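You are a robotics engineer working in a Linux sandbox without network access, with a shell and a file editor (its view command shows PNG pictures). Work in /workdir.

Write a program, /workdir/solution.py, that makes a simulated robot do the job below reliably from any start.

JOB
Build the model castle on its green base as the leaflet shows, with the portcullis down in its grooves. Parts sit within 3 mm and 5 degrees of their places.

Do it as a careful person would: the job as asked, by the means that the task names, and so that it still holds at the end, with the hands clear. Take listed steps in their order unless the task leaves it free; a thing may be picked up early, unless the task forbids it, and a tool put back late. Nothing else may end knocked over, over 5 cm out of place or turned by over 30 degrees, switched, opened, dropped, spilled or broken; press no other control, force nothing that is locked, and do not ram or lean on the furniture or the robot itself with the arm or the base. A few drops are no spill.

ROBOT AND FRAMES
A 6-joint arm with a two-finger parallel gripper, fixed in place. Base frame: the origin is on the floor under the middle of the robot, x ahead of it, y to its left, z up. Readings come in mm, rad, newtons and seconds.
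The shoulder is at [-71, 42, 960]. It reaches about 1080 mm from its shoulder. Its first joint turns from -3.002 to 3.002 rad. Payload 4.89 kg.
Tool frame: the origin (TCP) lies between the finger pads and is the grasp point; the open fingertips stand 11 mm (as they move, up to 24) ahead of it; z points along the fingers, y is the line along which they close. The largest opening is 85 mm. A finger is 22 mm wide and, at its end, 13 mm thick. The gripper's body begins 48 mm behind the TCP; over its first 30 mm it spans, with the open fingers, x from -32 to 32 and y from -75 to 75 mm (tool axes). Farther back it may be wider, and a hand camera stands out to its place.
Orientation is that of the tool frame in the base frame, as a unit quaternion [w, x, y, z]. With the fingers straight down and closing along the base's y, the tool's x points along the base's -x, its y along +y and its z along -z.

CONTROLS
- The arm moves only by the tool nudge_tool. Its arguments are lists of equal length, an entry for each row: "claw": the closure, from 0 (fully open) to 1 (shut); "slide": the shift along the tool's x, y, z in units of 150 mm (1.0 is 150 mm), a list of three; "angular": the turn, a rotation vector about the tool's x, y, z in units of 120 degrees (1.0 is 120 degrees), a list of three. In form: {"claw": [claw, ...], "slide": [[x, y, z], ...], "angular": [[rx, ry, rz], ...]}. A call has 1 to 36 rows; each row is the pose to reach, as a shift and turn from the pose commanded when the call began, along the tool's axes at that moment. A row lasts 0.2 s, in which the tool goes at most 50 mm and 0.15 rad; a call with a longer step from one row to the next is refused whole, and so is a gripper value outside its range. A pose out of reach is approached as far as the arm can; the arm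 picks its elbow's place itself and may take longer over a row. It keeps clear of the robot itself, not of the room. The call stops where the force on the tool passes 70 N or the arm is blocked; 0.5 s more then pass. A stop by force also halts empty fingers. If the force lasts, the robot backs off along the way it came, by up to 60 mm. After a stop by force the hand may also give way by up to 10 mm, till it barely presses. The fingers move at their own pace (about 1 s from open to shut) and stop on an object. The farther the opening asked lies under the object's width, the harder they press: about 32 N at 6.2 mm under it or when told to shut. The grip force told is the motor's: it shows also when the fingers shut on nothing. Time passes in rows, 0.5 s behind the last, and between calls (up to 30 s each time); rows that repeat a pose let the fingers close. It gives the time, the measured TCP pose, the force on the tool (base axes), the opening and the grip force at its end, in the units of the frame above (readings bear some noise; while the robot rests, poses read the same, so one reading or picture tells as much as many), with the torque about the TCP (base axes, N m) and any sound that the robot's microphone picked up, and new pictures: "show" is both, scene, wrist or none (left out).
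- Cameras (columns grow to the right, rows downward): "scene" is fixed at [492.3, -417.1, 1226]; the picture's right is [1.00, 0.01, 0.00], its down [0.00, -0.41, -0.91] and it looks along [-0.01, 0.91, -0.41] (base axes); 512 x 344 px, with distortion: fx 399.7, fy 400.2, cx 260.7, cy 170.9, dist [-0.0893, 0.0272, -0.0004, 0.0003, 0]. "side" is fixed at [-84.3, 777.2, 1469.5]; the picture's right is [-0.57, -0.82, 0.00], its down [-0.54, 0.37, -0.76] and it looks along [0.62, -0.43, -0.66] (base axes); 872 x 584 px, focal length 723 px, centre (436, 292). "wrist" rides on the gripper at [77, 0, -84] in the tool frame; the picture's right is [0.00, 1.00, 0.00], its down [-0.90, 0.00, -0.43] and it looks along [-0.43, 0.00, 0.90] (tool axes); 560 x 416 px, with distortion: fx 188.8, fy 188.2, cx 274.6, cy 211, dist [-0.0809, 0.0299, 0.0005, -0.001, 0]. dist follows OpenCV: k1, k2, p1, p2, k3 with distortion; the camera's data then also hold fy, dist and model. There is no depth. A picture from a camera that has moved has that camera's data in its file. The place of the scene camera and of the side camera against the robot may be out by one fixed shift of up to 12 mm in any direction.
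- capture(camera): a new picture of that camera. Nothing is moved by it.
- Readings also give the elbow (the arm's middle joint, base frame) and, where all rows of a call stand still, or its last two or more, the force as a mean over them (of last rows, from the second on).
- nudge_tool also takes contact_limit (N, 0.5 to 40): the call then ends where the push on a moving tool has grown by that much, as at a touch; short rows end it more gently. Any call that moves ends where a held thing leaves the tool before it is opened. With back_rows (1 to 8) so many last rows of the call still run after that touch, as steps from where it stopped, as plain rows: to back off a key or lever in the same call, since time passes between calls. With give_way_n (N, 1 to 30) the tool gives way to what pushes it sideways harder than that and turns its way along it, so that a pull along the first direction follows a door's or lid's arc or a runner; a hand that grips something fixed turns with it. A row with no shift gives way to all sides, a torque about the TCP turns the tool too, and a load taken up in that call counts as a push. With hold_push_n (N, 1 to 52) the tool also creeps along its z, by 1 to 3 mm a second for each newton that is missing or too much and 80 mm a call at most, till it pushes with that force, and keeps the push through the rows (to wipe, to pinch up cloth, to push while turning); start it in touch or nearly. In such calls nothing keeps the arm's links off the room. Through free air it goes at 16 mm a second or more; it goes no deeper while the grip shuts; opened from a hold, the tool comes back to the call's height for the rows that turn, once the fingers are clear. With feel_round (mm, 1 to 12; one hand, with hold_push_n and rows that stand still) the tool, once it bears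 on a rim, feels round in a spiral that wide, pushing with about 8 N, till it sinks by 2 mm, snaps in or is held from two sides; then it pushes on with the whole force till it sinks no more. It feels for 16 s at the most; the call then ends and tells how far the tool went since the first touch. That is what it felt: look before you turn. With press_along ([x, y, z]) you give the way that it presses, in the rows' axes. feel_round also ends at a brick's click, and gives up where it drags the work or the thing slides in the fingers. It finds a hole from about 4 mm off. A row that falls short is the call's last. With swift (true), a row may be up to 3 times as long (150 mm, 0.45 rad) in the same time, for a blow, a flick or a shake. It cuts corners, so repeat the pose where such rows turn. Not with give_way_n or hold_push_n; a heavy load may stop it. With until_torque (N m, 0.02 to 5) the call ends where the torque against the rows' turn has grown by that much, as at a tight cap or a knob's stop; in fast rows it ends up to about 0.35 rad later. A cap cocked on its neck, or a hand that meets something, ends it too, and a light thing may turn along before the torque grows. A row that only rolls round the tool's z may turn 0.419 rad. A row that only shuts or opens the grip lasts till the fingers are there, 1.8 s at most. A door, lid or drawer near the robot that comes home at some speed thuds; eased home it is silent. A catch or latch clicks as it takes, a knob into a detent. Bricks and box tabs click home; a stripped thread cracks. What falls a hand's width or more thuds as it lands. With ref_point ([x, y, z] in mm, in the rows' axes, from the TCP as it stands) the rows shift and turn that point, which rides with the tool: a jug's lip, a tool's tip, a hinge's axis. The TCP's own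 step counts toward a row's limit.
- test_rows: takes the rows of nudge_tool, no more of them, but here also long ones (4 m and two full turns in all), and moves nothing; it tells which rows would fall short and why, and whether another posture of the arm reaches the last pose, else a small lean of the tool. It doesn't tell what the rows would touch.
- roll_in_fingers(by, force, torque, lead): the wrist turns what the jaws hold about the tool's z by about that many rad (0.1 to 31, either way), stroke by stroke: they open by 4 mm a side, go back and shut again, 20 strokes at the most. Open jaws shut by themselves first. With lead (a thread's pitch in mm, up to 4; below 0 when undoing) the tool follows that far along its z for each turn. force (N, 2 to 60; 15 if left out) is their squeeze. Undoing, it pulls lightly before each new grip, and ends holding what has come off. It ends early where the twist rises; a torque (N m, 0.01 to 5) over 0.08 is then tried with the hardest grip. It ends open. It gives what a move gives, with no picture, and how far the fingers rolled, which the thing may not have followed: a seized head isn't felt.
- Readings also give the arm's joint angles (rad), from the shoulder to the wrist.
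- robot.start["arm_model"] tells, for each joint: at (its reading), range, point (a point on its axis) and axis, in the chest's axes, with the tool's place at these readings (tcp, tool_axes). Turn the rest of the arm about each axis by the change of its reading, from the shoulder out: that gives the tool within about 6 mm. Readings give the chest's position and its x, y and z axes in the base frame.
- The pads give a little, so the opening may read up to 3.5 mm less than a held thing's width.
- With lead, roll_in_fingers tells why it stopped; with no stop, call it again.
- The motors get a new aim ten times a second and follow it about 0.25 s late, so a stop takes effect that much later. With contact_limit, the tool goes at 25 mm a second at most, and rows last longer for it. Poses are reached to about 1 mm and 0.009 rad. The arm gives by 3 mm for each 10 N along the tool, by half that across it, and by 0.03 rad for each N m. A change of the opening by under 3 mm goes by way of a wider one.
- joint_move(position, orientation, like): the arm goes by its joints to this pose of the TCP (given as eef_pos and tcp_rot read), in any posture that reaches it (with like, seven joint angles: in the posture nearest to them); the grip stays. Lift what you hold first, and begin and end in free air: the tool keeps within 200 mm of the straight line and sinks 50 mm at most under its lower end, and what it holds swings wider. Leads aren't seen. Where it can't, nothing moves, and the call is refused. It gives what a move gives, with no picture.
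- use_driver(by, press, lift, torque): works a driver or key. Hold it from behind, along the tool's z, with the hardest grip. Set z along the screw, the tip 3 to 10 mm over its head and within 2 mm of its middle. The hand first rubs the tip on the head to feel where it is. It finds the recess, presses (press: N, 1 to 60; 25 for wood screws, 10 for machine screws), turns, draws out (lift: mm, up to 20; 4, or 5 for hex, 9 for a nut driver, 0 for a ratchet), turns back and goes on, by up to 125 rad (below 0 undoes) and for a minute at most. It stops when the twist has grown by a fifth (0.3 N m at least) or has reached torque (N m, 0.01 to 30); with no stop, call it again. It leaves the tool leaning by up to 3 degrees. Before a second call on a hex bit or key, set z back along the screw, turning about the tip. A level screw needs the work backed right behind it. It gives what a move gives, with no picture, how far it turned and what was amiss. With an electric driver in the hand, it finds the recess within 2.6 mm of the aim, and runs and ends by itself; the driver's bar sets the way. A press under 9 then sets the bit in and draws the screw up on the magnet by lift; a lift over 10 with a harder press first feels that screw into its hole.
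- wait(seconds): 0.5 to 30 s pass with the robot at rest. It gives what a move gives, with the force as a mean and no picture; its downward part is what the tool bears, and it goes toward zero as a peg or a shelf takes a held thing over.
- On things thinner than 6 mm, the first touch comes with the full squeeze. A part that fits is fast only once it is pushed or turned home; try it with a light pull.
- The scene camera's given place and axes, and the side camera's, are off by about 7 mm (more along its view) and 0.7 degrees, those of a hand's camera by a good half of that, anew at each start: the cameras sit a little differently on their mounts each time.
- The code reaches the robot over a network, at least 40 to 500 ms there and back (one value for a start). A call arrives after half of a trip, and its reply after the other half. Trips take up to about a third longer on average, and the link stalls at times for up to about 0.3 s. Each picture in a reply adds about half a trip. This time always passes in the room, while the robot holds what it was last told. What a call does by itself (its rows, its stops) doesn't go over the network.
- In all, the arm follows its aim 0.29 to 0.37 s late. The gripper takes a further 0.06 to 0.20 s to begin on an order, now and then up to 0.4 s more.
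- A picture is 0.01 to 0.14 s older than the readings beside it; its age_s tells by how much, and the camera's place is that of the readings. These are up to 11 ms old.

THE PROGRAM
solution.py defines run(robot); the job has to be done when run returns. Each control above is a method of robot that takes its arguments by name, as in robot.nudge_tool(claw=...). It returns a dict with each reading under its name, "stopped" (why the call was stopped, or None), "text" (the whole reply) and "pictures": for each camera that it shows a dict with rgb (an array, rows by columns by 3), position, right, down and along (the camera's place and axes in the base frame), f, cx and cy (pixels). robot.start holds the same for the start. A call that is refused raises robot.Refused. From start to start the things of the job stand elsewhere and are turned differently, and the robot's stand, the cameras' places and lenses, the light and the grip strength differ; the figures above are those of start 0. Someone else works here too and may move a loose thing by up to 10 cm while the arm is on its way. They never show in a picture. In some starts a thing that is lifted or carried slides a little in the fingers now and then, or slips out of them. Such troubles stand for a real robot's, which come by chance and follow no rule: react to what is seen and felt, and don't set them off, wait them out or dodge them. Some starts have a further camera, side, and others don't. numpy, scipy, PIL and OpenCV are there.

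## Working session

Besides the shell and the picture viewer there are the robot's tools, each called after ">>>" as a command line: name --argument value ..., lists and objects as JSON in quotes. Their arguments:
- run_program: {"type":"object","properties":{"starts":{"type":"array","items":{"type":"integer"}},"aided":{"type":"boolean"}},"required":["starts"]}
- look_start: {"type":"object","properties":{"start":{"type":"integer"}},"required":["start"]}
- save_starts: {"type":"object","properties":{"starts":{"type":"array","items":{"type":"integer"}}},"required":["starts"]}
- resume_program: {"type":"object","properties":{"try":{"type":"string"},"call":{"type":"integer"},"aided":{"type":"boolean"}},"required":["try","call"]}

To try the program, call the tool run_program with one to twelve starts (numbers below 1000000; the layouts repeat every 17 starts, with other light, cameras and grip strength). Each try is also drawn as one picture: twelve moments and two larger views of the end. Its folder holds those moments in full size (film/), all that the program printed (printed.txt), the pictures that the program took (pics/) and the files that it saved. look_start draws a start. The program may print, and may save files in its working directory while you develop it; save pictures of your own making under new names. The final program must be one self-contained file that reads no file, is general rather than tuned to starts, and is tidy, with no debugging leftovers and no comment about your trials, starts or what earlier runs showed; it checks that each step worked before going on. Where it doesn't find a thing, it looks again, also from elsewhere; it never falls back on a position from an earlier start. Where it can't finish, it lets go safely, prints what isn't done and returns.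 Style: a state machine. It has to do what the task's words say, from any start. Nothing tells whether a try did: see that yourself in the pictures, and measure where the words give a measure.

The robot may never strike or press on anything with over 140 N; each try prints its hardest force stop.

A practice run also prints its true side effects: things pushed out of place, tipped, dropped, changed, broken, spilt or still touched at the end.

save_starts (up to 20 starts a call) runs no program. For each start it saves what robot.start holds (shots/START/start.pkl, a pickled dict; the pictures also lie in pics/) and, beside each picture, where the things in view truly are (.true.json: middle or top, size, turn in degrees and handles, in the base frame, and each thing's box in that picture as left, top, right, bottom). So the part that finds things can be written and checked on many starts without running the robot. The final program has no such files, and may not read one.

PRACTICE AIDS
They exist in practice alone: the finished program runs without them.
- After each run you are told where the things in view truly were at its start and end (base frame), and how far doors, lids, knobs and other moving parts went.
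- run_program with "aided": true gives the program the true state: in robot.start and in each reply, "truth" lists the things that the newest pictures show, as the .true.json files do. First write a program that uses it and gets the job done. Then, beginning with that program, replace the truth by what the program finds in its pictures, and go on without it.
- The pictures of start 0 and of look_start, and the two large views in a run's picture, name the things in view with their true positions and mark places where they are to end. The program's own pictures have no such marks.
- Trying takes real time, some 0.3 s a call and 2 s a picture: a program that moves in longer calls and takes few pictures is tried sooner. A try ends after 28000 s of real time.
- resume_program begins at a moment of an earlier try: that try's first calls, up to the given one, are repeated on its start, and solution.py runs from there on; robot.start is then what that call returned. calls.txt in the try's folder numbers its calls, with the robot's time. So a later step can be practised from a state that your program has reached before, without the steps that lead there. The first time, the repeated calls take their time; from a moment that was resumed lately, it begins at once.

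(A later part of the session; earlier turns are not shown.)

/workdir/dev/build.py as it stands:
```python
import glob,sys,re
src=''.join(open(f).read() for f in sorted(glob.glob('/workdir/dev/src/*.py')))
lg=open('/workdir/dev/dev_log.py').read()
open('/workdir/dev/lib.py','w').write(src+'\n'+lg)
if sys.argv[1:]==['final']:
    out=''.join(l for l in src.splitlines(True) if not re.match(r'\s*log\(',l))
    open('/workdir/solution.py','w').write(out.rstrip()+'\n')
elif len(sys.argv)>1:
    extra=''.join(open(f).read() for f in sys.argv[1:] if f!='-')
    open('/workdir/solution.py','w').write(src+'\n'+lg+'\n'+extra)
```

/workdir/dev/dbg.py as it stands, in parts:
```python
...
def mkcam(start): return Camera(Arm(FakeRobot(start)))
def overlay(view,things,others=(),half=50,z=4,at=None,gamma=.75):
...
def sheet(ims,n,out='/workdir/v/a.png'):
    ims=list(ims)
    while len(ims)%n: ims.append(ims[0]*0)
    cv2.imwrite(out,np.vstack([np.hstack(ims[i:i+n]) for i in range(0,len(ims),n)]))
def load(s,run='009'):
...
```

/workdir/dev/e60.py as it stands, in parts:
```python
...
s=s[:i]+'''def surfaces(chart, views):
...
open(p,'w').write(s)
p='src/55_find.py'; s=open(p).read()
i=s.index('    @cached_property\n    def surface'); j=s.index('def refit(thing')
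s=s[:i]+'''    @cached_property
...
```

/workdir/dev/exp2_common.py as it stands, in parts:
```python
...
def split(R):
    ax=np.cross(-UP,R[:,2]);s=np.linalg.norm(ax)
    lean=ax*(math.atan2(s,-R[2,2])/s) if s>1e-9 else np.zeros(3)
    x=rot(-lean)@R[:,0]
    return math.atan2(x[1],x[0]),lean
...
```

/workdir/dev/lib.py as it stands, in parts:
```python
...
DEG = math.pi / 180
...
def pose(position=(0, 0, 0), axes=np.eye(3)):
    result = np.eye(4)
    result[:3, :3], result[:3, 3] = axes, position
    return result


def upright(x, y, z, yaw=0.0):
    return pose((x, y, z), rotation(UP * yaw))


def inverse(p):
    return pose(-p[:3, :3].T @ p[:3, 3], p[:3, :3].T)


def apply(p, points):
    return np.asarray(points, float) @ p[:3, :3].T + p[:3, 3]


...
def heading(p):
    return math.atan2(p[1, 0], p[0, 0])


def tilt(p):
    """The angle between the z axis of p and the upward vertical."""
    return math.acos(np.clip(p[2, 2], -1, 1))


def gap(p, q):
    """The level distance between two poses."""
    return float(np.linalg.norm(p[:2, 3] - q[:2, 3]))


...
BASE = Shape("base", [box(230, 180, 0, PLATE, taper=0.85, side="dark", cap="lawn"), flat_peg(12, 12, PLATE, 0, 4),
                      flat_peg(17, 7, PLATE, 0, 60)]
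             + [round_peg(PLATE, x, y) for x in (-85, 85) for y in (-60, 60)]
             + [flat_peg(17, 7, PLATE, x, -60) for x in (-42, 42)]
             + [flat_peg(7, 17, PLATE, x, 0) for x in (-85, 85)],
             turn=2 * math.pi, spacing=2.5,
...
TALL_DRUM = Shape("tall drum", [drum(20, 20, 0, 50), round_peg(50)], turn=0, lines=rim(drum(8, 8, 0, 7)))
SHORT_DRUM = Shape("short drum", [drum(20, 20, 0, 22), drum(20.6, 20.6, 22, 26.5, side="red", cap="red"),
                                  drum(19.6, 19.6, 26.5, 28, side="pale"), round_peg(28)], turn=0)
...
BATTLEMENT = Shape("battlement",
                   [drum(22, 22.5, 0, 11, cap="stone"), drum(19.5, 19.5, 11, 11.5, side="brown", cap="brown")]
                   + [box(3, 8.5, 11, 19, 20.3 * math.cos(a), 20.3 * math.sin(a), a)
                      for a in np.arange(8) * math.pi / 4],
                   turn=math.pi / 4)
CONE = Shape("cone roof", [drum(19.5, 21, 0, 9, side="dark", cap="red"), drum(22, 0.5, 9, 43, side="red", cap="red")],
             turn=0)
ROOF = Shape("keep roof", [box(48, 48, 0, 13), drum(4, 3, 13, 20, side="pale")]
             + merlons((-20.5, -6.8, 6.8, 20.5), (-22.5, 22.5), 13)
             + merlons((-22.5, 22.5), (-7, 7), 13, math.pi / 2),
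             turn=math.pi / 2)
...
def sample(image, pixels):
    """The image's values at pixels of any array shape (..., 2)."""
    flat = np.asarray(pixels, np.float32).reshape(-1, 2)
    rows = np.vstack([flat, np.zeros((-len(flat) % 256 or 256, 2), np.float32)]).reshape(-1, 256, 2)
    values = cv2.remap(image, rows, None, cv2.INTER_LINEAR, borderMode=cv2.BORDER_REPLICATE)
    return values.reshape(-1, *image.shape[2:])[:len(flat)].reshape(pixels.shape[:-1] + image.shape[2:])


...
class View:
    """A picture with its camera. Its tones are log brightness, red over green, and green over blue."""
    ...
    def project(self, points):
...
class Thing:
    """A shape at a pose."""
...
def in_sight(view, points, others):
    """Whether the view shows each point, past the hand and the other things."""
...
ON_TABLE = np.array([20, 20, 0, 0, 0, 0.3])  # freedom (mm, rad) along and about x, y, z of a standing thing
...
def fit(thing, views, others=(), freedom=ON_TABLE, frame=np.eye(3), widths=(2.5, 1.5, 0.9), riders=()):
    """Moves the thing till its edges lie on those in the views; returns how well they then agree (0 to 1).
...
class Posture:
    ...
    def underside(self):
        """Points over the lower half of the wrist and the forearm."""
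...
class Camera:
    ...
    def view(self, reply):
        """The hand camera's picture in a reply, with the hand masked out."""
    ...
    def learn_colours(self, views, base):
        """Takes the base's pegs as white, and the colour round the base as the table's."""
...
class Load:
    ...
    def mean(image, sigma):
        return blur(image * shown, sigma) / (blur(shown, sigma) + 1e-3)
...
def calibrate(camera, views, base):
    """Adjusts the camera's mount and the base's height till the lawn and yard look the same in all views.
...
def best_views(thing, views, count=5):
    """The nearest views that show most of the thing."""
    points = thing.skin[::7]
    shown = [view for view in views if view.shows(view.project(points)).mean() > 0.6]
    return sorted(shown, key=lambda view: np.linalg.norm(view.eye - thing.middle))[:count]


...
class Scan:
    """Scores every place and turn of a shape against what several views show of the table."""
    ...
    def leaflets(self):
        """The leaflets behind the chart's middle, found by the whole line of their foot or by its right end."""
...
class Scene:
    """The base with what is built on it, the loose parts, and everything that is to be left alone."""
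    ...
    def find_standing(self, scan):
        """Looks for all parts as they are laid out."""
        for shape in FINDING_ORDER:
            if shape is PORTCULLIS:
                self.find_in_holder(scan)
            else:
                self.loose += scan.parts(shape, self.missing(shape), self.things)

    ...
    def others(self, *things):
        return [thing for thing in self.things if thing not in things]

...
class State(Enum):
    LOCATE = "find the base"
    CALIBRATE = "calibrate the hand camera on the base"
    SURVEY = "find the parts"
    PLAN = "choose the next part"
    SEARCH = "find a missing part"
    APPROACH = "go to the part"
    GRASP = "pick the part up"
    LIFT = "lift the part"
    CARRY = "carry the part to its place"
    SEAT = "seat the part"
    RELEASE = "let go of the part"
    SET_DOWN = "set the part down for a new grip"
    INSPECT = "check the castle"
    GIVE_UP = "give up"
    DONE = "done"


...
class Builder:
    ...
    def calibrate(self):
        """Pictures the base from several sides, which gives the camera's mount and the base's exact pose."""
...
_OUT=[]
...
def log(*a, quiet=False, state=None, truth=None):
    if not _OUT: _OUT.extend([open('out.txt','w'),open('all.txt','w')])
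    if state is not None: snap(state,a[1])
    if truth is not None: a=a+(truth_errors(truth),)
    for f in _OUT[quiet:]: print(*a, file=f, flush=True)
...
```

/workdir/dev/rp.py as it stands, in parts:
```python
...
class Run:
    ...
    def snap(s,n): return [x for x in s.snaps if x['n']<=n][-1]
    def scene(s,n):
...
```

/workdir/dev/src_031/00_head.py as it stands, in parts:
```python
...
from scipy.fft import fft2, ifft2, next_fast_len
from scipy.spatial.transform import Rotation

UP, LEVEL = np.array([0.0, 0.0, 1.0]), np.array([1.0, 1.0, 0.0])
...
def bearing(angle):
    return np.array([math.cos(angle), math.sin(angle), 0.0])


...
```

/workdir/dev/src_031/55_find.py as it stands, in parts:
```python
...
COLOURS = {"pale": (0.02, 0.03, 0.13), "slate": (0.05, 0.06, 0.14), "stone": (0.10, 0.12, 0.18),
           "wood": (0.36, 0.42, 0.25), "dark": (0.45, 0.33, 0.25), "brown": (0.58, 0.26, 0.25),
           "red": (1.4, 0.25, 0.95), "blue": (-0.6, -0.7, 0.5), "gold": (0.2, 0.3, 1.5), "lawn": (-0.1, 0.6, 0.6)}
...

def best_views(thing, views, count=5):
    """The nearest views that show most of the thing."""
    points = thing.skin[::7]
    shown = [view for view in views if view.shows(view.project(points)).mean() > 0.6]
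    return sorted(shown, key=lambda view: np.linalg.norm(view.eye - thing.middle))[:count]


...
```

```bash
cd /workdir/dev; cat src/50_base.py; sed -n 1,60p src/30_view.py; cat ../runs/031_start308/pics/440_wrist.json; ls ../runs/*/calls.pkl | wc -l; nproc; cat dev_log.py
```

```text
# ---------------------------------------------------------------- finding the base, and calibrating on it

TABLE_GUESS = 740.0


def greenness(tones):
    return 0.25 * tones[..., 2] - 0.8 * tones[..., 1]


def find_base(views, around, span, step):
    """The pose at which the lawn's pattern best matches the views, and the match (1 is perfect)."""
    chart = Chart(upright(*around), (-span - 170,) * 2, (span + 170,) * 2, step)
    window = Chart(np.eye(4), (-170, -170), (170, 170), step)
    maps = [chart.flatten(view, view.tones, PLATE) for view in views]
    green = sum((greenness(tones) - np.median(greenness(view.tones))) * shown
                for (tones, shown), view in zip(maps, views))
    green = np.clip(green / (sum(shown for _, shown in maps) + 1e-3), 0.05, 0.4)
    best = None, -1.0
    for yaw in np.arange(-180, 180, 1.5 * step) * DEG:
        x, y, _ = (window.places(window.all_cells()) @ rotation(UP * yaw)).transpose(2, 0, 1)
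        lawn = (abs(x) < 115) & (abs(y) < 90) & ((abs(x) > 85) | (abs(y) > 60)) & ((abs(x) > 16) | (y > 0))
        area = (abs(x) < 135) & (abs(y) < 110)
        pattern = ((lawn - lawn[area].mean()) * area).astype(np.float32)
        match = cv2.matchTemplate(green, pattern / np.linalg.norm(pattern), cv2.TM_CCORR)
        total, square = (cv2.matchTemplate(image, np.float32(area), cv2.TM_CCORR) for image in (green, green ** 2))
        spread = np.sqrt(np.maximum(square - total ** 2 / area.sum(), 0) + 1e-3 * area.sum())
        _, score, _, cell = cv2.minMaxLoc(match / spread)
        if score > best[1]:
            best = upright(*(chart.places(cell) + [170, 170, 0]), yaw), score
    return best


def texture(tones, shown, scale):
    """The pattern at one scale, freed of shadows; at coarse scales that of the lawn."""
    def mean(image, sigma):
        return blur(image * shown, sigma) / (blur(shown, sigma) + 1e-3)
    plain = greenness(tones) if scale > 2.5 else tones[..., 0]
    pattern = mean(plain, scale) - mean(plain, 3 * scale)
    return pattern / np.sqrt(mean(pattern ** 2, 10) + 1e-5)


def calibrate(camera, views, base):
    """Adjusts the camera's mount and the base's height till the lawn and yard look the same in all views.

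    Returns how alike they then look (1 is perfect).
    """
    likeness = 0.0
    for scale in (6, 6, 4, 4, 3, 3, 2, 2, 1.4, 1.4, 1, 1, 1):
        chart = Chart(base.pose, (-112, -87), (112, 87), 1.0)
        points = chart.places(chart.all_cells(), PLATE)
        flat = clearance(BASE.table, apply(inverse(base.pose), points.reshape(-1, 3)) + 4 * UP) > 3.9
        flat = cv2.erode(np.float32(flat.reshape(points.shape[:2])), np.ones((5, 5), np.uint8))
        maps = [chart.flatten(view, view.tones, PLATE) for view in views]
        images = np.array([texture(tones, shown, scale) for tones, shown in maps])
        weights = np.array([cv2.erode(shown, np.ones((7, 7), np.uint8)) * flat for _, shown in maps])
        shares = weights / (weights.sum(0) + 1e-3)
        mean = (images * shares).sum(0)
        dy, dx = ((np.gradient(images, axis=axis) * shares).sum(0) for axis in (1, 2))
        rise = np.dstack([dx, dy, 0 * dx]) @ base.pose[:3, :3].T
        jacobian = []
        for view in views:
            ray, axes = points - view.eye, view.pose[:3, :3]
            across = rise - UP * ((rise * ray).sum(-1) / ray[..., 2])[..., None]
            jacobian.append(np.dstack([across @ axes, np.cross(ray, across) @ axes / 200, -across[..., 2]]))
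        jacobian = np.array(jacobian)
        jacobian -= (jacobian * shares[..., None]).sum(0)
        rows = (jacobian * weights[..., None]).reshape(-1, 7)
        step = np.linalg.solve(rows.T @ rows + 20 / scale ** 2 * np.eye(7), rows.T @ (images - mean).ravel())
        camera.mount = camera.mount @ pose(step[:3], rotation(step[3:6] / 200))
        base.pose = shifted(base.pose, UP * step[6])
        for view in views:
            view.pose = view.tool @ camera.mount
        likeness = float((mean ** 2 * weights).sum() / (images ** 2 * weights).sum())
    return likeness


# ---------------------------------------------------------------- pictures

def sample(image, pixels):
    """The image's values at pixels of any array shape (..., 2)."""
    flat = np.asarray(pixels, np.float32).reshape(-1, 2)
    rows = np.vstack([flat, np.zeros((-len(flat) % 256 or 256, 2), np.float32)]).reshape(-1, 256, 2)
    values = cv2.remap(image, rows, None, cv2.INTER_LINEAR, borderMode=cv2.BORDER_REPLICATE)
    return values.reshape(-1, *image.shape[2:])[:len(flat)].reshape(pixels.shape[:-1] + image.shape[2:])


def blur(image, sigma):
    return cv2.GaussianBlur(image, (0, 0), sigma)


def fill_hull(image, pixels, value):
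    cv2.fillConvexPoly(image, cv2.convexHull(pixels.astype(np.int32)), value)


class View:
    """A picture with its camera. Its tones are log brightness, red over green, and green over blue."""

    def __init__(self, picture):
        axes = Rotation.from_matrix(np.array([picture[k] for k in ("right", "down", "along")], float).T).as_matrix()
        self.pose, self.tool = pose(picture["position"], axes), None
        self.focal = np.array([picture["f"], picture.get("fy", picture["f"])])
        self.centre = np.array([picture["cx"], picture["cy"]])
        self.matrix = np.array([[self.focal[0], 0, self.centre[0]], [0, self.focal[1], self.centre[1]], [0, 0, 1]])
        self.distortion = np.array(picture.get("dist", np.zeros(5)), float)
        red, green, blue = np.log(np.asarray(picture["rgb"], np.float32) + 12).transpose(2, 0, 1)
        self.tones = np.dstack([(red + green + blue) / 3, 2.5 * (red - green), 2 * (green - blue)])
        self.size = np.array(red.shape[::-1])
        self.clear = np.ones(red.shape, np.float32)  # 0 where the hand is in the way

    @property
    def eye(self):
        return self.pose[:3, 3]

    def project(self, points):
        local = (points - self.eye) @ self.pose[:3, :3]
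        depth = np.maximum(local[..., 2], 1e-3)
        x, y = np.clip(local[..., 0] / depth, -4, 4), np.clip(local[..., 1] / depth, -4, 4)
        k1, k2, p1, p2, _ = self.distortion
        r2 = x * x + y * y
        scale = 1 + r2 * (k1 + k2 * r2)
        return np.stack([x * scale + 2 * p1 * x * y + p2 * (r2 + 2 * x * x),
                         y * scale + 2 * p2 * x * y + p1 * (r2 + 2 * y * y)], -1) * self.focal + self.centre

    def shows(self, pixels):
        """Whether the pixels are inside the picture and not behind the hand."""
        inside = ((pixels > 3) & (pixels < self.size - 4)).all(-1)
        return inside & (sample(self.clear, pixels) > 0.99)

    def slopes(self, points):
        """The pixels of the points, and how they move for each mm along x, y and z: (n, 2), (n, 2, 3)."""
        pixels = self.project(points)
        return pixels, np.stack([self.project(points + 0.1 * axis) - pixels for axis in np.eye(3)], -1) * 10


def grain(view):
    """The picture's fine pattern, freed of light and shade."""
{"position": [555.3, 143.9, 929.5], "right": [-0.2729, 0.9621, 0.0069], "down": [0.8712, 0.2441, 0.4259], "along": [0.4081, 0.1222, -0.9047], "f": 188.8, "cx": 274.6, "cy": 211.0, "fy": 188.2, "dist": [-0.0809, 0.0299, 0.0005, -0.001, 0], "model": "radial", "age_s": 0.02}117
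2
import pickle, traceback, time as _time
np.set_printoptions(suppress=True, linewidth=200)
_OUT=[]
def truth_errors(job):
    tr=job.robot.truth; out=[]; sc=job.scene
    if not tr: return ''
    for t in tr:
        c=np.array(t['centre']); things=[p for p in sc.things if p.shape.name.split()[-1] in t['name'] and p.shape not in (ROOF,)]
        if not things: continue
        p=min(things,key=lambda p:np.linalg.norm(p.middle-c)); d=(c-p.middle)@sc.base.pose[:3,:3]
        if np.linalg.norm(d)>2.2 or t.get('tilt',0)>3: out.append(f"{t['name']} {d.round()} tilt {t.get('tilt')}")
    return 'TRUTH '+'; '.join(out) if out else ''
_SNAP=[]
def snap(job,name):
    sc,cam=job.scene,job.camera; T=lambda t:t and (t.shape.name,t.pose.copy())
    d=dict(n=job.robot.n,state=name,mount=cam.mount,white=cam.white,bare=cam.bare,held=job.load and job.load.in_hand)
    if sc:
        d.update(origin=sc.chart.origin,base=sc.base.pose,built=[T(s.part) for s in sc.slots],loose=[T(t) for t in sc.loose],fixed=[T(t) for t in sc.fixed],
                 slot=job.slot and sc.slots.index(job.slot),part=job.errand and T(job.errand.part),pick=job.errand and job.errand.pick.tool,width=job.errand and job.errand.width)
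        if name=='PLAN' and not any('clutter' in x for x in _SNAP): d.update(clutter=sc.clutter.astype(np.uint8),top=sc.table_top.copy())
    _SNAP.append(d)
def log(*a, quiet=False, state=None, truth=None):
    if not _OUT: _OUT.extend([open('out.txt','w'),open('all.txt','w')])
    if state is not None: snap(state,a[1])
    if truth is not None: a=a+(truth_errors(truth),)
    for f in _OUT[quiet:]: print(*a, file=f, flush=True)
class Spy:
    def __init__(s, robot):
        s.r=robot; s.start=robot.start; s.Refused=robot.Refused; s.n=0; s.truth=robot.start.get('truth'); s.calls=[('start',{},s.strip(robot.start))]
    def strip(s,r):
        r=dict(r); r['pictures']={k:{a:b for a,b in v.items() if a!='rgb'} for k,v in (r.get('pictures') or {}).items()}; return r
    def __getattr__(s, name):
        def call(**kw):
            r=getattr(s.r,name)(**kw); s.n+=1; s.calls.append((name,kw,s.strip(r)))
            if r.get('truth'): s.truth=r['truth']
            return r
        return call
def run(robot):
    spy=Spy(robot); t0=_time.process_time()
    try: Builder(spy).run()
    except Exception: log(traceback.format_exc())
    finally:
        log('cpu',round(_time.process_time()-t0),'calls',spy.n); pickle.dump((spy.calls,_SNAP),open('calls.pkl','wb'))
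```

```bash
cd /workdir/dev; python3 build.py; cat > q3.py <<'EOF'
from dbg import *
import lib,sys
from PIL import Image
lib._OUT.extend([open('/dev/null','w'),open('/dev/null','w')])
d='/workdir/runs/031_start308/pics/'
st=pickle.load(open('/workdir/shots/308/start.pkl','rb'))
cam=mkcam(st)
def V(n,w=85):
    p=json.load(open(d+f'{n:03d}_wrist.json'));p['rgb']=np.array(Image.open(d+f'{n:03d}_wrist.png').convert('RGB'))
    tool=View(p).pose@inverse(cam.nominal)
    v=cam.view(dict(pictures={'wrist':p},eef_pos=tool[:3,3],grip_width=w));v.rgb=p['rgb'];v.n=n;return v
ns=sorted(int(f.split('/')[-1].split('_')[0]) for f in glob.glob(d+'*_wrist.png'))
tr=json.load(open('/workdir/shots/308/pics/000_side.true.json'))
tr=tr if isinstance(tr,list) else tr.get('things',tr)
for t in tr:
    if 'battle' in t['name'] or 'base' in t['name']: print({k:t[k] for k in t if k in('name','centre','yaw')})
b=[t for t in tr if 'base' in t['name']][0]
base=Thing(BASE,upright(*b['centre'][:2],740,b['yaw']*DEG))
cal=[V(n) for n in ns[2:10]]
print(calibrate(cam,cal,base),fit(base,cal));cam.learn_colours(cal,base)
sur=[V(n) for n in ns[10:30]]
print([v.n for v in sur])
sc=Scene(base);scan=Scan(sc.chart,sur);sc.fixed+=scan.leaflets();sc.find_standing(scan)
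for p in sc.loose:
    if p.shape is BATTLEMENT:
        vs=best_views(p,sur);print(p.pose[:3,3].round(1),round(heading(p.pose)/DEG%45,1),[v.n for v in vs])
        for a in np.arange(0,45,5):
            t=Thing(BATTLEMENT,p.pose@upright(0,0,0,a*DEG));s=fit(t,vs,sc.others(p));print('  ',a,round(s,3),round(heading(t.pose)/DEG%45,1),(t.pose-p.pose)[:2,3].round(1))
        if p.pose[0,3]>450:
            for vs in ([V(440,67)],[V(445,67)],[V(440,67),V(445,67)]):
                print([v.n for v in vs],[(round(fit(t,vs,sc.others(p),ON_TABLE/4),3),round(heading(t.pose)/DEG%45,1)) for a in (0,11,22.5,34) for t in [Thing(BATTLEMENT,p.pose@upright(0,0,0,a*DEG))]])
            sheet([overlay(v,[p],half=40,z=5) for v in best_views(p,sur)+[V(440,67),V(445,67)]],4)
EOF
time python3 q3.py
```

```text
{'name': 'castle base', 'centre': [514.0, 302.0, 752.0], 'yaw': -44.0}
{'name': 'round battlement', 'centre': [278.0, 453.0, 749.0], 'yaw': -167.0}
{'name': 'round battlement', 'centre': [629.0, 168.0, 749.0], 'yaw': 84.0}
0.9649474024772644 0.9007612085101067
[17, 18, 19, 20, 22, 23, 24, 25, 27, 30, 31, 32, 33, 35, 36, 37, 38, 40, 41, 44]
[628.7 166.6 739.8] 39.0 [18, 17, 44, 19, 20]
   0 0.75 39.0 [0. 0.]
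   5 0.751 39.0 [0. 0.]
   10 0.751 39.0 [0. 0.]
   15 0.723 16.8 [ 0.3 -0.2]
   20 0.723 16.8 [ 0.3 -0.2]
   25 0.723 16.8 [ 0.3 -0.2]
   30 0.723 16.9 [ 0.3 -0.2]
   35 0.75 39.0 [0. 0.]
   40 0.75 39.0 [0. 0.]
[440] [(0.725, 38.3), (0.736, 15.4), (0.737, 16.7), (0.726, 37.4)]
[445] [(0.758, 38.6), (0.672, 15.7), (0.668, 16.0), (0.758, 38.5)]
[440, 445] [(0.746, 38.6), (0.691, 15.9), (0.689, 16.1), (0.746, 38.5)]
[276.7 451.6 739.8] 13.3 [24, 23, 25, 27, 32]
   0 0.746 13.3 [0. 0.]
   5 0.747 13.3 [0. 0.]
   10 0.747 13.3 [0. 0.]
   15 0.726 36.0 [ 0.2 -0.1]
   20 0.727 36.1 [ 0.2 -0.1]
   25 0.727 36.1 [ 0.2 -0.1]
   30 0.727 36.1 [ 0.2 -0.1]
   35 0.746 13.3 [0. 0.]
   40 0.746 13.3 [0. 0.]
real	0m52.256s
user	0m55.353s
sys	0m1.206s
```

```bash
cd /workdir/dev; ls ../runs/*/calls.pkl | sed 's/.*runs.//; s/_start.*//' | uniq -c | tr '\n' ' '; cat > q4.py <<'EOF'
from rp import *
lib._OUT[:]=[open('/dev/null','w'),open('/dev/null','w')]
A=np.arange(64)*2*np.pi/64
def ring(thing,views,others):
    pts=apply(thing.pose,np.c_[20.3*np.cos(A),20.3*np.sin(A),np.full(64,19.)])
    return [(sample(v.tones,v.project(pts)),in_sight(v,pts,others),np.linalg.norm(v.eye-thing.middle)) for v in views]
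out=[]
for d in sorted(glob.glob('/workdir/runs/0[12]*_start*/calls.pkl')):
    name=d.split('/')[-2]
    if name<'014': continue
    try: R=Run(name)
    except Exception as e: print(name,'skip');continue
    sn=R.snaps
    if not sn: continue
    first=next((i for i,x in enumerate(sn) if x['state']=='PLAN'),None)
    if first is None: continue
    try:
        S=R.scene(sn[first]['n']);sur=[R.view(n) for n in R.pics if sn[first-1]['n']<n<=sn[first]['n']]
        for p in S.loose:
            if p.shape is BATTLEMENT: out.append((name,'survey',sn[first]['n'],ring(p,best_views(p,sur),S.others(p))))
        for i,x in enumerate(sn[:-1]):
            nxt=sn[i+1];ns=[n for n in R.pics if x['n']<n<=nxt['n']]
            if x['state'] in('APPROACH','GRASP') and x['part'][0]=='battlement' and ns and nxt['state']!='SEARCH':
                k=nxt if x['state']=='APPROACH' else x
                S=R.scene(k['n']);p=Thing(BATTLEMENT,k['part'][1])
                if tilt(p.pose)<.2: out.append((name,x['state'],ns[0],ring(p,[R.view(ns[0])],[t for t in S.things if gap(t.pose,p.pose)>5])))
            if x['state']=='RELEASE' and x['part'][0]=='battlement' and ns:
                S=R.scene(nxt['n']);p=S.slots[x['slot']].part
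                if p: out.append((name,'RELEASE',ns[0],ring(p,[R.view(n) for n in ns],S.others(p))))
            if x['state']=='INSPECT' and ns:
                S=R.scene(x['n'])
                for p in S.built:
                    if p.shape is BATTLEMENT: out.append((name,'INSPECT',ns[0],ring(p,[R.view(n) for n in ns],S.others(p))))
    except Exception as e: print(name,repr(e))
pickle.dump(out,open('q4.pkl','wb'));print(len(out))
EOF
time python3 q4.py
```

```text
      3 010       8 011      10 012       3 013       2 014       8 015      12 016       6 017      12 018       8 019       1 021       1 022       6 023      12 024       8 025       4 027       6 028       4 029       3 030 014_start10 skip
014_start25 skip
015_start11 skip
015_start12 skip
015_start13 skip
015_start18 skip
015_start25 skip
015_start31 skip
015_start7 skip
015_start8 skip
016_start34 skip
016_start36 skip
016_start37 skip
016_start38 skip
016_start39 skip
016_start40 skip
016_start43 skip
016_start44 skip
016_start45 skip
016_start48 skip
016_start49 skip
016_start50 skip
017_start51 skip
017_start53 skip
017_start56 skip
017_start57 skip
017_start60 skip
017_start63 skip
018_start100 skip
018_start101 skip
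018_start102 skip
018_start103 skip
018_start104 skip
018_start105 skip
018_start106 skip
018_start107 skip
018_start108 skip
018_start109 skip
018_start110 skip
018_start111 skip
019_start200 skip
019_start201 skip
019_start202 skip
019_start203 skip
019_start204 skip
019_start205 skip
019_start206 skip
019_start207 skip
021_start3 skip
022_start3 skip
316
real	1m5.104s
user	1m0.911s
sys	0m1.166s
```

```bash
cd /workdir/dev; cat > q5.py <<'EOF'
import pickle,numpy as np
D=pickle.load(open('q4.pkl','rb'));A=np.arange(64)*2*np.pi/64
def est(rs,kb,kc):
    z=0;n=0
    for t,seen,d in rs:
        if seen.sum()<8: continue
        m=kb*t[:,0]-kc*np.hypot(t[:,1]-.02,t[:,2]-.03)
        # high-pass over one pitch
        k=np.ones(8)/8
        m=m-np.mean([np.roll(m,s) for s in range(-4,4)],0)
        z+=(m*seen*np.exp(8j*A)).sum();n+=(abs(m)*seen).sum()
    return np.degrees(np.angle(z))/8,abs(z)/max(n,1e-6)
for kb,kc in((1,0),(0,1),(1,1),(1,2),(.5,2)):
    print(kb,kc)
    for kind in('survey','APPROACH','GRASP','RELEASE','INSPECT'):
        E=np.array([est(r,kb,kc) for n,k,i,r in D if k==kind])
        print('  ',kind,len(E),'abs err pct',np.percentile(abs(E[:,0]),[50,90,100]).round(1),'n>8:',(abs(E[:,0])>8).sum(),'mag',np.percentile(E[:,1],[0,10,50]).round(2))
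for n,k,i,r in D:
    e=est(r,1,2)
    if abs(e[0])>5: print(n,k,i,np.round(e,2))
EOF
python3 q5.py
```

```text
1 0
   survey 79 abs err pct [ 0.2  0.5 22.1] n>8: 1 mag [0.62 0.68 0.71]
   APPROACH 90 abs err pct [ 0.3  1.1 22.4] n>8: 6 mag [0.13 0.62 0.71]
   GRASP 88 abs err pct [ 0.4  2.5 22.4] n>8: 7 mag [0.18 0.33 0.58]
   RELEASE 57 abs err pct [ 0.2  0.5 22.4] n>8: 4 mag [0.14 0.61 0.69]
   INSPECT 2 abs err pct [2.2 3.5 3.9] n>8: 0 mag [0.23 0.28 0.47]
0 1
   survey 79 abs err pct [ 0.1  0.5 22.5] n>8: 1 mag [0.58 0.67 0.71]
   APPROACH 90 abs err pct [ 0.2  0.8 22.4] n>8: 8 mag [0.08 0.61 0.69]
   GRASP 88 abs err pct [ 0.3  0.9 22.5] n>8: 7 mag [0.19 0.65 0.68]
   RELEASE 57 abs err pct [ 0.2  0.7 22.4] n>8: 4 mag [0.27 0.61 0.66]
   INSPECT 2 abs err pct [1.  1.7 1.9] n>8: 0 mag [0.2  0.25 0.45]
1 1
   survey 79 abs err pct [ 0.2  0.5 22.2] n>8: 1 mag [0.67 0.69 0.71]
   APPROACH 90 abs err pct [ 0.3  1.  22.4] n>8: 7 mag [0.11 0.66 0.71]
   GRASP 88 abs err pct [ 0.3  1.3 22.2] n>8: 8 mag [0.14 0.47 0.67]
   RELEASE 57 abs err pct [ 0.2  0.5 22.4] n>8: 4 mag [0.23 0.64 0.68]
   INSPECT 2 abs err pct [1.8 3.  3.3] n>8: 0 mag [0.26 0.31 0.49]
1 2
   survey 79 abs err pct [ 0.2  0.5 22.3] n>8: 1 mag [0.67 0.69 0.71]
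   APPROACH 90 abs err pct [ 0.2  0.9 22.5] n>8: 8 mag [0.1  0.66 0.7 ]
   GRASP 88 abs err pct [ 0.3  1.1 22.3] n>8: 8 mag [0.09 0.54 0.68]
   RELEASE 57 abs err pct [ 0.2  0.5 22.4] n>8: 4 mag [0.25 0.65 0.68]
   INSPECT 2 abs err pct [1.6 2.7 2.9] n>8: 0 mag [0.26 0.31 0.49]
0.5 2
   survey 79 abs err pct [ 0.1  0.5 22.3] n>8: 1 mag [0.65 0.69 0.71]
   APPROACH 90 abs err pct [ 0.2  0.9 22.5] n>8: 8 mag [0.09 0.66 0.7 ]
   GRASP 88 abs err pct [ 0.3  0.9 22.3] n>8: 8 mag [0.08 0.6  0.68]
   RELEASE 57 abs err pct [ 0.2  0.5 22.4] n>8: 4 mag [0.26 0.65 0.68]
   INSPECT 2 abs err pct [1.4 2.4 2.6] n>8: 0 mag [0.25 0.29 0.48]
023_start212 survey 33 [-22.26   0.71]
023_start213 APPROACH 947 [12.97  0.22]
023_start213 GRASP 952 [13.59  0.3 ]
023_start213 APPROACH 1075 [9.23 0.22]
023_start213 GRASP 1080 [13.95  0.44]
023_start213 APPROACH 1197 [22.46  0.69]
023_start213 GRASP 1202 [-22.3    0.66]
023_start213 RELEASE 1223 [-22.36   0.65]
025_start218 APPROACH 596 [-22.29   0.71]
025_start218 GRASP 601 [22.26  0.66]
025_start218 RELEASE 618 [22.39  0.7 ]
025_start219 APPROACH 796 [-15.5   0.1]
025_start219 GRASP 801 [-12.52   0.13]
025_start219 APPROACH 908 [22.31  0.7 ]
025_start219 GRASP 913 [22.08  0.67]
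025_start219 RELEASE 928 [22.12  0.7 ]
028_start241 APPROACH 621 [-19.03   0.26]
028_start241 GRASP 627 [-19.31   0.33]
028_start241 RELEASE 644 [-17.19   0.25]
028_start241 APPROACH 653 [12.72  0.3 ]
028_start241 GRASP 657 [16.84  0.09]
```

```bash
cd /workdir/dev; cat > q6.py <<'EOF'
from rp import *
lib._OUT[:]=[open('/dev/null','w'),open('/dev/null','w')]
ims=[]
for name,ns in (('028_start241',[621,627,644,653,657]),('025_start219',[796,801,908]),('023_start213',[947,952,1075,1080])):
    R=Run(name)
    for n in ns:
        x=R.snap(n-1);v=R.view(n);p=Thing(BATTLEMENT,x['part'][1] if x['state']!='RELEASE' else R.snap(n+2)['built'][x['slot']][1] if R.snap(n+2)['built'][x['slot']] else x['part'][1])
        im=overlay(v,[p],half=50,z=4); ims.append(cv2.putText(im,f'{name[-3:]} {n} {x["state"]}',(5,20),0,.7,(0,255,255),2))
sheet(ims,4)
EOF
python3 q6.py; cat ../runs/028_start241/printed.txt; grep -n -i "battlement" ../runs/028_start241/out.txt | head -60
```

```text
119 s: the keep has slipped out of the fingers.
289 s: the tall drum has slipped out of the fingers.
402 s: the tall drum has slipped out of the fingers.
520 s: the tall drum has slipped out of the fingers.
696 s: the short wall has slipped out of the fingers.
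795 s: the short wall cannot be gripped where it seems to be.
816 s: the short wall cannot be gripped where it seems to be.
921 s: the gate pier has slid in the fingers.
1591 s: the battlement has slipped out of the fingers.
1703 s: the short wall is not in its place.
1703 s: the battlement is not in its place.
1775 s: the battlement has not gone home.
2074 s: the short drum has slipped out of the fingers.
2410 s: the turret has slipped out of the fingers.
442:[570] 1508s APPROACH battlement
444:[571] 1514s GRASP battlement
447:[582] 1528s LIFT battlement
449:[583] 1530s CARRY battlement
452:[585] 1543s SEAT battlement
459:[596] 1555s RELEASE battlement
462:  placed battlement 0.72 [ 0.6 -0.3 -0.4] 2.5
463:[600] 1561s PLAN battlement
465:[600] 1561s APPROACH battlement
467:[601] 1567s GRASP battlement
470:[608] 1578s LIFT battlement
472:[609] 1580s CARRY battlement
473:  STRESS drop battlement from [139.   7.  68.]
474:  dropped battlement [-96.  -5.  68.]
475:[613] 1591s SEARCH battlement
476:  confirm battlement [(0, 203, 54, 9, 223), (0, 203, 54, 9, 222), (0, 203, 54, 9, 222), (0, 203, 54, 9, 222), (180, 202, 52, 9, 216), (180, 202, 52, 9, 216), (180, 202, 52, 9, 216), (180, 202, 52, 9, 216), (180, 202, 52, 9, 216)]
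477:  search [] TRUTH round battlement [-0. -0. -1.] tilt 180; short castle wall [ 0. -1. -0.] tilt 71
479:[620] 1608s PLAN battlement
481:[620] 1608s APPROACH battlement
483:[621] 1642s GRASP battlement
486:[631] 1656s LIFT battlement
488:[632] 1658s CARRY battlement
491:[634] 1668s SEAT battlement
496:[641] 1677s RELEASE battlement
498:  TRUTH round battlement [ 2. -1. -1.] tilt 180; short castle wall [ 0. -1. -0.] tilt 71
499:  NOTE off battlement 0.57 [ 0.9 -1.6  5.9] 6.6
500:[645] 1683s INSPECT battlement
509:  placed battlement 0.68 [ 0.6 -0.7  0.2] 1.9
510:  NOTE off battlement 0.57 [ 1.3 -1.9  5. ] 1.3
511:[651] 1703s PLAN battlement
516:[651] 1703s APPROACH battlement
518:[653] 1716s GRASP battlement
521:[660] 1725s LIFT battlement
523:[661] 1727s CARRY battlement
526:[663] 1730s SEAT battlement
547:[708] 1776s SET_DOWN battlement
551:[714] 1792s SEARCH battlement
552:  confirm battlement [(178, 202, 9, 7, 238), (178, 202, 9, 7, 237), (0, 202, 9, 10, 237), (0, 202, 9, 10, 237), (0, 202, 9, 10, 237), (178, 202, 9, 7, 237), (0, 202, 9, 10, 236), (178, 202, 9, 7, 236), (0, 202, 9, 10, 236)]
553:  search [] TRUTH round battlement [-1. -0.  1.] tilt 180; short castle wall [ 1. -0. -0.] tilt 71
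555:  STRESS lying battlement [-0.  0. -1.] [202.   9.   7.]
556:[721] 1809s PLAN battlement
558:[721] 1809s APPROACH battlement
560:[723] 1848s GRASP battlement
563:[731] 1859s LIFT battlement
565:[732] 1861s SET_DOWN battlement
569:[739] 1879s SEARCH battlement
570:  confirm battlement [(90, 204, 54, 23, 230), (90, 204, 54, 23, 230), (90, 204, 54, 23, 229), (90, 204, 54, 23, 229), (90, 204, 54, 23, 72), (90, 204, 50, 23, 38), (180, 203, 61, 10, -71), (180, 203, 61, 10, -72), (180, 204, 61, 10, -72)]
571:  search [] TRUTH round battlement [ 0.  1. -1.] tilt 84; short castle wall [ 1. -0. -0.] tilt 71
573:  STRESS lying battlement [0. 1. 0.] [204.  54.  23.]
574:[746] 1897s PLAN battlement
576:[746] 1897s APPROACH battlement
578:[747] 1930s GRASP battlement
581:[755] 1942s LIFT battlement
583:[756] 1944s SET_DOWN battlement
587:[762] 1957s SEARCH battlement
588:  confirm battlement [(0, 205, 55, 10, 333), (0, 205, 55, 10, 333), (0, 205, 55, 10, 333), (0, 205, 55, 10, 333), (0, 205, 55, 10, 333), (0, 205, 56, 10, 331), (0, 205, 56, 10, 331), (0, 205, 56, 10, 331), (0, 205, 56, 10, 331)]
591:[769] 1975s PLAN battlement
593:[769] 1975s APPROACH battlement
595:[770] 2001s GRASP battlement
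598:[777] 2012s LIFT battlement
```

View /workdir/v/a.png

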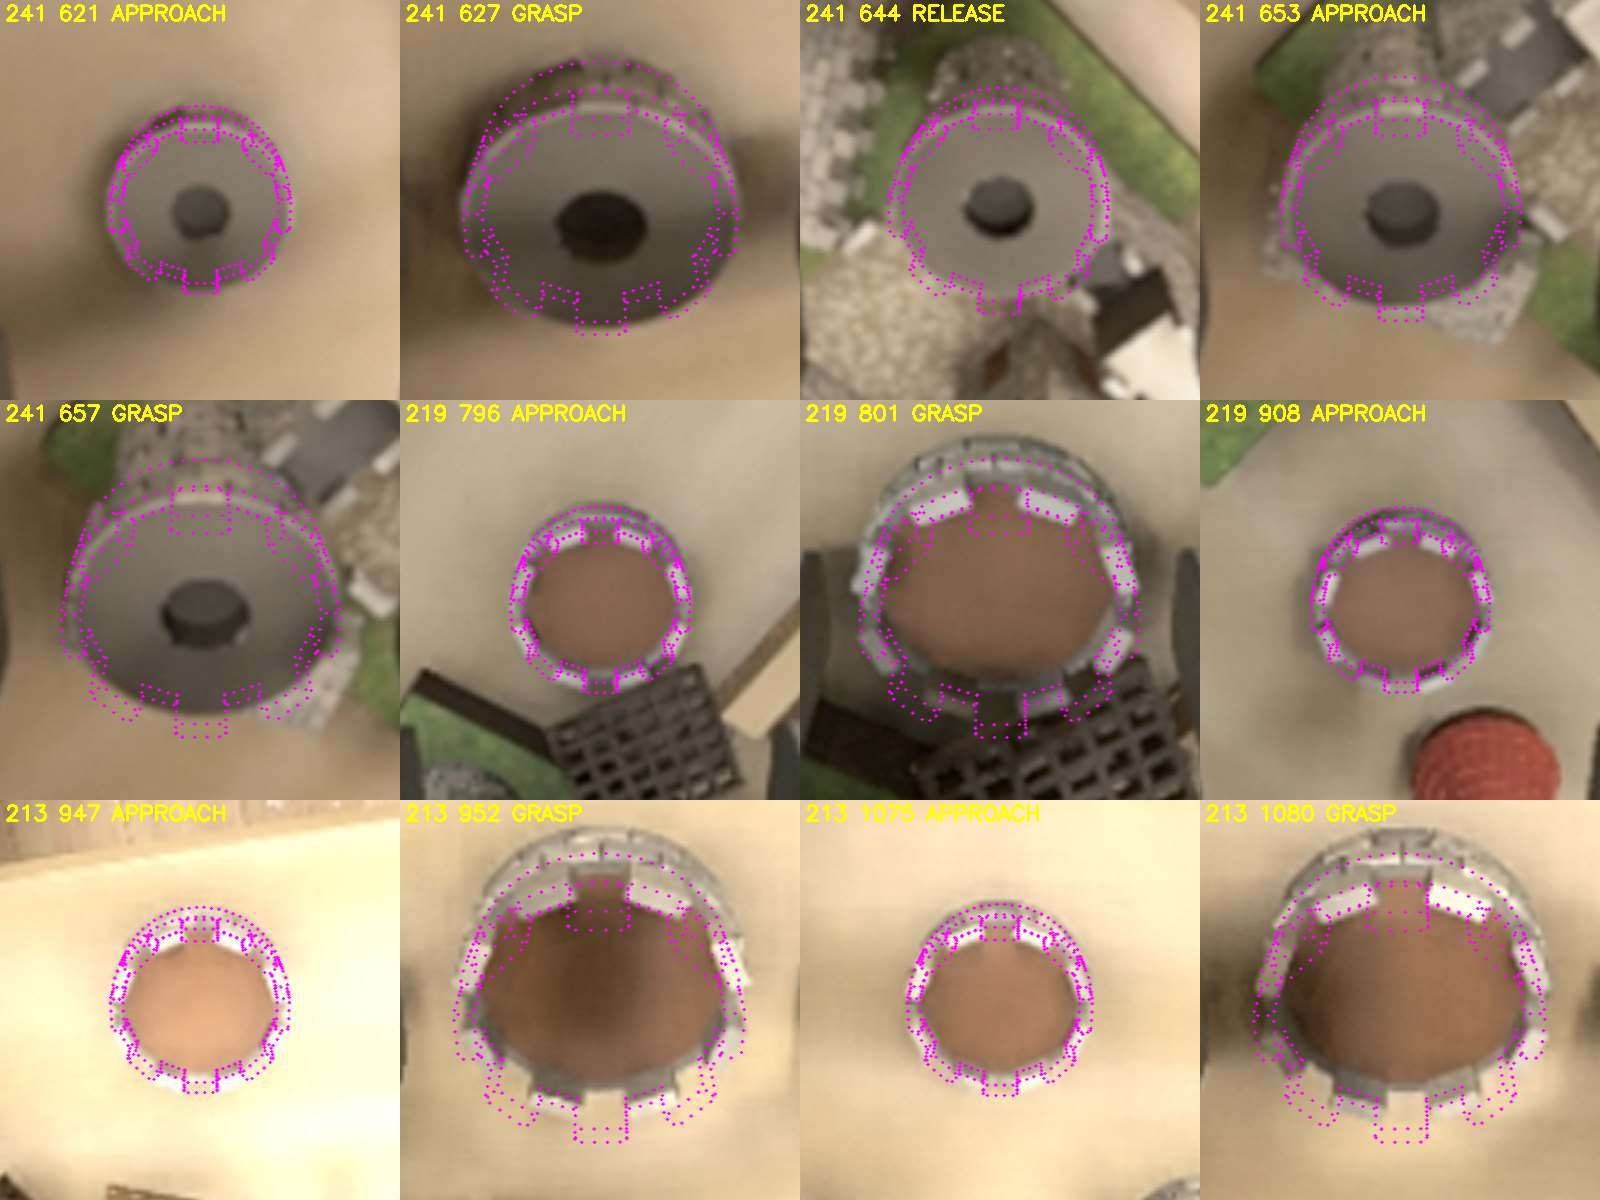

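```bash
cd /workdir/dev; cat ed.py; cat > e32.py <<'EOF'
from ed import *
import re
def rep(f,a,b):
    p='/workdir/dev/src/'+f;s=open(p).read();assert s.count(a)==1,(f,a,s.count(a));open(p,'w').write(s.replace(a,b))
rep('00_head.py','from scipy.spatial','from scipy.ndimage import uniform_filter1d\nfrom scipy.spatial')
rep('55_find.py','''def best_views(thing, views, count=5):''','''def match_merlons(thing, views, others):
    """Moves a standing battlement till its merlons lie on the pale spots round its rim; False if there are none.

    Its edges alone would fit nearly as well on the gaps, or on its underside. Other things are left as they are.
    """
    if thing.shape is not BATTLEMENT or tilt(thing.pose) > 0.3:
        return True
    angles, shifts = np.arange(64) * math.pi / 32, np.array(list(product(range(-4, 5), range(-4, 5), [0])))
    ring = 20.3 * np.array([bearing(angle) for angle in angles]) + UP * BATTLEMENT.height
    ripples = np.zeros((1 + len(views), len(shifts), len(ring)))
    for ripple, view in zip(ripples, views):
        tones = sample(view.tones, view.project(apply(thing.pose, ring + shifts[:, None])))
        pale = tones[..., 0] - 2 * np.linalg.norm(tones[..., 1:] - COLOURS["pale"][:2], axis=2)
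        ripple += (pale - uniform_filter1d(pale, 8, mode="wrap")) * in_sight(view, apply(thing.pose, ring), others)
    waves = ripples.sum(0) @ np.exp(8j * angles)
    best = np.argmax(abs(waves))
    is_regular = abs(waves[best]) > 0.55 * abs(ripples[:, best]).sum() + 1
    log("  merlons", shifts[best][:2], round(np.angle(waves[best]) / 8 / DEG, 1), round(abs(waves[best]), 1), round(abs(waves[best]) / (abs(ripples[:, best]).sum() + 1e-6), 2), is_regular, quiet=True)
    if is_regular:
        thing.pose = thing.pose @ upright(*shifts[best], np.angle(waves[best]) / 8)
    return is_regular


def best_views(thing, views, count=5):''')
EOF
python3 e32.py; python3 build.py; cat > q7.py <<'EOF'
from rp import *
lib._OUT[:]=[open('/dev/null','w'),open('/dev/null','w')]
out=[]
L=[]
lib.log=lambda *a,**k:L.append(a)
def rec(name,kind,n,p,views,others):
    t=Thing(BATTLEMENT,p.pose);L.clear();match_merlons(t,views,others)
    if L: out.append((name,kind,n,*L[-1][1:]))
for d in sorted(glob.glob('/workdir/runs/0[23]*_start*/calls.pkl')):
    name=d.split('/')[-2]
    if name<'023': continue
    try: R=Run(name)
    except Exception as e: print(name,'skip');continue
    sn=R.snaps+[dict(n=10**6,state='END')]
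    first=next((i for i,x in enumerate(sn) if x['state']=='PLAN'),None)
    if first is None: continue
    S=R.scene(sn[first]['n']);sur=[R.view(n) for n in R.pics if sn[first-1]['n']<n<=sn[first]['n']]
    for p in S.loose:
        if p.shape is BATTLEMENT: rec(name,'survey',sn[first]['n'],p,best_views(p,sur),S.others(p))
        elif p.shape in (TALL_DRUM,SHORT_DRUM,ROOF,CONE) and name[-1] in '05':
            q=Thing(BATTLEMENT,p.pose);rec(name,'decoy',p.shape.name,q,best_views(q,sur),S.others(p))
    for i,x in enumerate(sn[:-1]):
        nxt=sn[i+1];ns=[n for n in R.pics if x['n']<n<=nxt['n']]
        if x['state'] in('APPROACH','GRASP') and x['part'][0]=='battlement' and ns and nxt['state']!='SEARCH':
            S=R.scene(x['n']);p=Thing(BATTLEMENT,x['part'][1])
            vs=[R.view(ns[0])]+([R.view(x['n'])] if x['state']=='GRASP' else [])
            rec(name,x['state'],ns[0],p,vs,[t for t in S.things if gap(t.pose,p.pose)>5])
        if x['state']=='RELEASE' and x['part'][0]=='battlement' and ns:
            S=R.scene(nxt['n']);p=S.slots[x['slot']].part
            if p: rec(name,'RELEASE',ns[0],p,[R.view(n) for n in ns],S.others(p))
        if x['state']=='INSPECT' and ns:
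            S=R.scene(x['n'])
            for p in S.built:
                if p.shape is BATTLEMENT: rec(name,'INSPECT',ns[0],p,[R.view(n) for n in ns],S.others(p))
pickle.dump(out,open('q7.pkl','wb'))
for kind in('survey','APPROACH','GRASP','RELEASE','INSPECT','decoy'):
    E=np.array([(np.hypot(*o[3]),abs(o[4]),o[5],o[6],o[7]) for o in out if o[1]==kind],float)
    print(kind,len(E),'shift',np.percentile(E[:,0],[50,90,100]).round(1),'ang',np.percentile(E[:,1],[50,90,100]).round(1),'amp',np.percentile(E[:,2],[0,10,50,100]).round(1),'reg',np.percentile(E[:,3],[0,10,50,100]).round(2),E[:,4].mean().round(2))
for o in out:
    if (o[1]!='decoy' and (abs(o[4])>3 or not o[7] or np.hypot(*o[3])>1.5)) or (o[1]=='decoy' and o[7]): print(o)
EOF
time python3 q7.py
```

```text
def sub(f,a,b):
    f='/workdir/dev/src/'+next(n for n in sorted(__import__('os').listdir('/workdir/dev/src')) if n.startswith(f))
    s=open(f).read(); assert a in s,(f,a); open(f,'w').write(s.replace(a,b,1))
def cut(f,a,b,new):
    f='/workdir/dev/src/'+next(n for n in sorted(__import__('os').listdir('/workdir/dev/src')) if n.startswith(f))
    s=open(f).read(); i=s.index(a); j=s.index(b,i+1) if b else len(s); open(f,'w').write(s[:i]+new+s[j:])
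survey 85 shift [0. 0. 1.] ang [ 0.2  0.5 22.4] amp [ 65.5  72.2  83.3 113.8] reg [0.67 0.69 0.71 0.75] 1.0
APPROACH 90 shift [1.  1.  5.7] ang [ 0.3  1.2 22.5] amp [ 2.1 15.  18.  22.5] reg [0.34 0.67 0.71 0.74] 0.98
GRASP 88 shift [0.  1.  4.2] ang [ 0.3  1.6 22.2] amp [ 4.5 33.  39.6 52.2] reg [0.36 0.63 0.69 0.72] 0.95
RELEASE 57 shift [1. 1. 5.] ang [ 0.3  0.8 22.5] amp [ 6.9 34.9 40.9 48.4] reg [0.49 0.65 0.68 0.71] 0.98
INSPECT 26 shift [0. 1. 5.] ang [ 0.2  0.4 11.5] amp [  7.   74.5  86.2 118.8] reg [0.22 0.68 0.7  0.73] 0.96
decoy 90 shift [3.6 5.7 5.7] ang [ 8.9 20.  22.4] amp [ 3.4  5.4  9.9 29.3] reg [0.15 0.19 0.25 0.48] 0.0
('023_start212', 'survey', 33, array([-1,  0]), np.float64(-22.4), np.float64(70.1), np.float64(0.73), np.True_)
('023_start213', 'APPROACH', 947, array([1, 0]), np.float64(21.5), np.float64(17.1), np.float64(0.67), np.True_)
('023_start213', 'GRASP', 952, array([-3, -3]), np.float64(22.2), np.float64(40.7), np.float64(0.66), np.True_)
('023_start213', 'APPROACH', 1075, array([0, 0]), np.float64(-22.3), np.float64(19.0), np.float64(0.69), np.True_)
('023_start213', 'GRASP', 1080, array([ 3, -3]), np.float64(22.0), np.float64(40.6), np.float64(0.66), np.True_)
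('023_start213', 'APPROACH', 1197, array([-1,  0]), np.float64(-22.4), np.float64(19.3), np.float64(0.66), np.True_)
('023_start213', 'GRASP', 1202, array([-1, -1]), np.float64(-22.0), np.float64(44.6), np.float64(0.67), np.True_)
('023_start213', 'RELEASE', 1223, array([ 0, -1]), np.float64(22.5), np.float64(41.5), np.float64(0.67), np.True_)
('025_start216', 'GRASP', 478, array([0, 0]), np.float64(-0.2), np.float64(28.5), np.float64(0.55), np.False_)
('025_start218', 'APPROACH', 596, array([1, 0]), np.float64(-22.1), np.float64(15.9), np.float64(0.73), np.True_)
('025_start218', 'GRASP', 601, array([1, 0]), np.float64(-22.0), np.float64(38.8), np.float64(0.7), np.True_)
('025_start218', 'RELEASE', 618, array([1, 0]), np.float64(22.3), np.float64(38.0), np.float64(0.7), np.True_)
('025_start219', 'APPROACH', 796, array([0, 0]), np.float64(-22.5), np.float64(22.5), np.float64(0.68), np.True_)
('025_start219', 'GRASP', 801, array([-4, -1]), np.float64(-22.1), np.float64(52.2), np.float64(0.7), np.True_)
('025_start219', 'APPROACH', 908, array([2, 0]), np.float64(-22.2), np.float64(19.6), np.float64(0.71), np.True_)
('025_start219', 'GRASP', 913, array([0, 0]), np.float64(22.2), np.float64(46.1), np.float64(0.68), np.True_)
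('025_start219', 'RELEASE', 928, array([1, 0]), np.float64(22.2), np.float64(43.6), np.float64(0.69), np.True_)
('028_start241', 'APPROACH', 621, array([4, 4]), np.float64(-13.7), np.float64(2.1), np.float64(0.34), np.False_)
('028_start241', 'GRASP', 627, array([-1,  3]), np.float64(14.7), np.float64(4.5), np.float64(0.4), np.False_)
('028_start241', 'RELEASE', 644, array([ 3, -4]), np.float64(14.0), np.float64(6.9), np.float64(0.49), np.False_)
('028_start241', 'INSPECT', 647, array([3, 4]), np.float64(11.5), np.float64(7.0), np.float64(0.22), np.False_)
('028_start241', 'APPROACH', 653, array([2, 3]), np.float64(19.7), np.float64(3.1), np.float64(0.49), np.False_)
('028_start241', 'GRASP', 657, array([2, 0]), np.float64(8.0), np.float64(5.4), np.float64(0.36), np.False_)
('028_start241', 'GRASP', 774, array([-1,  0]), np.float64(-1.9), np.float64(27.8), np.float64(0.56), np.False_)
real	1m25.567s
user	1m53.253s
sys	0m1.282s
```

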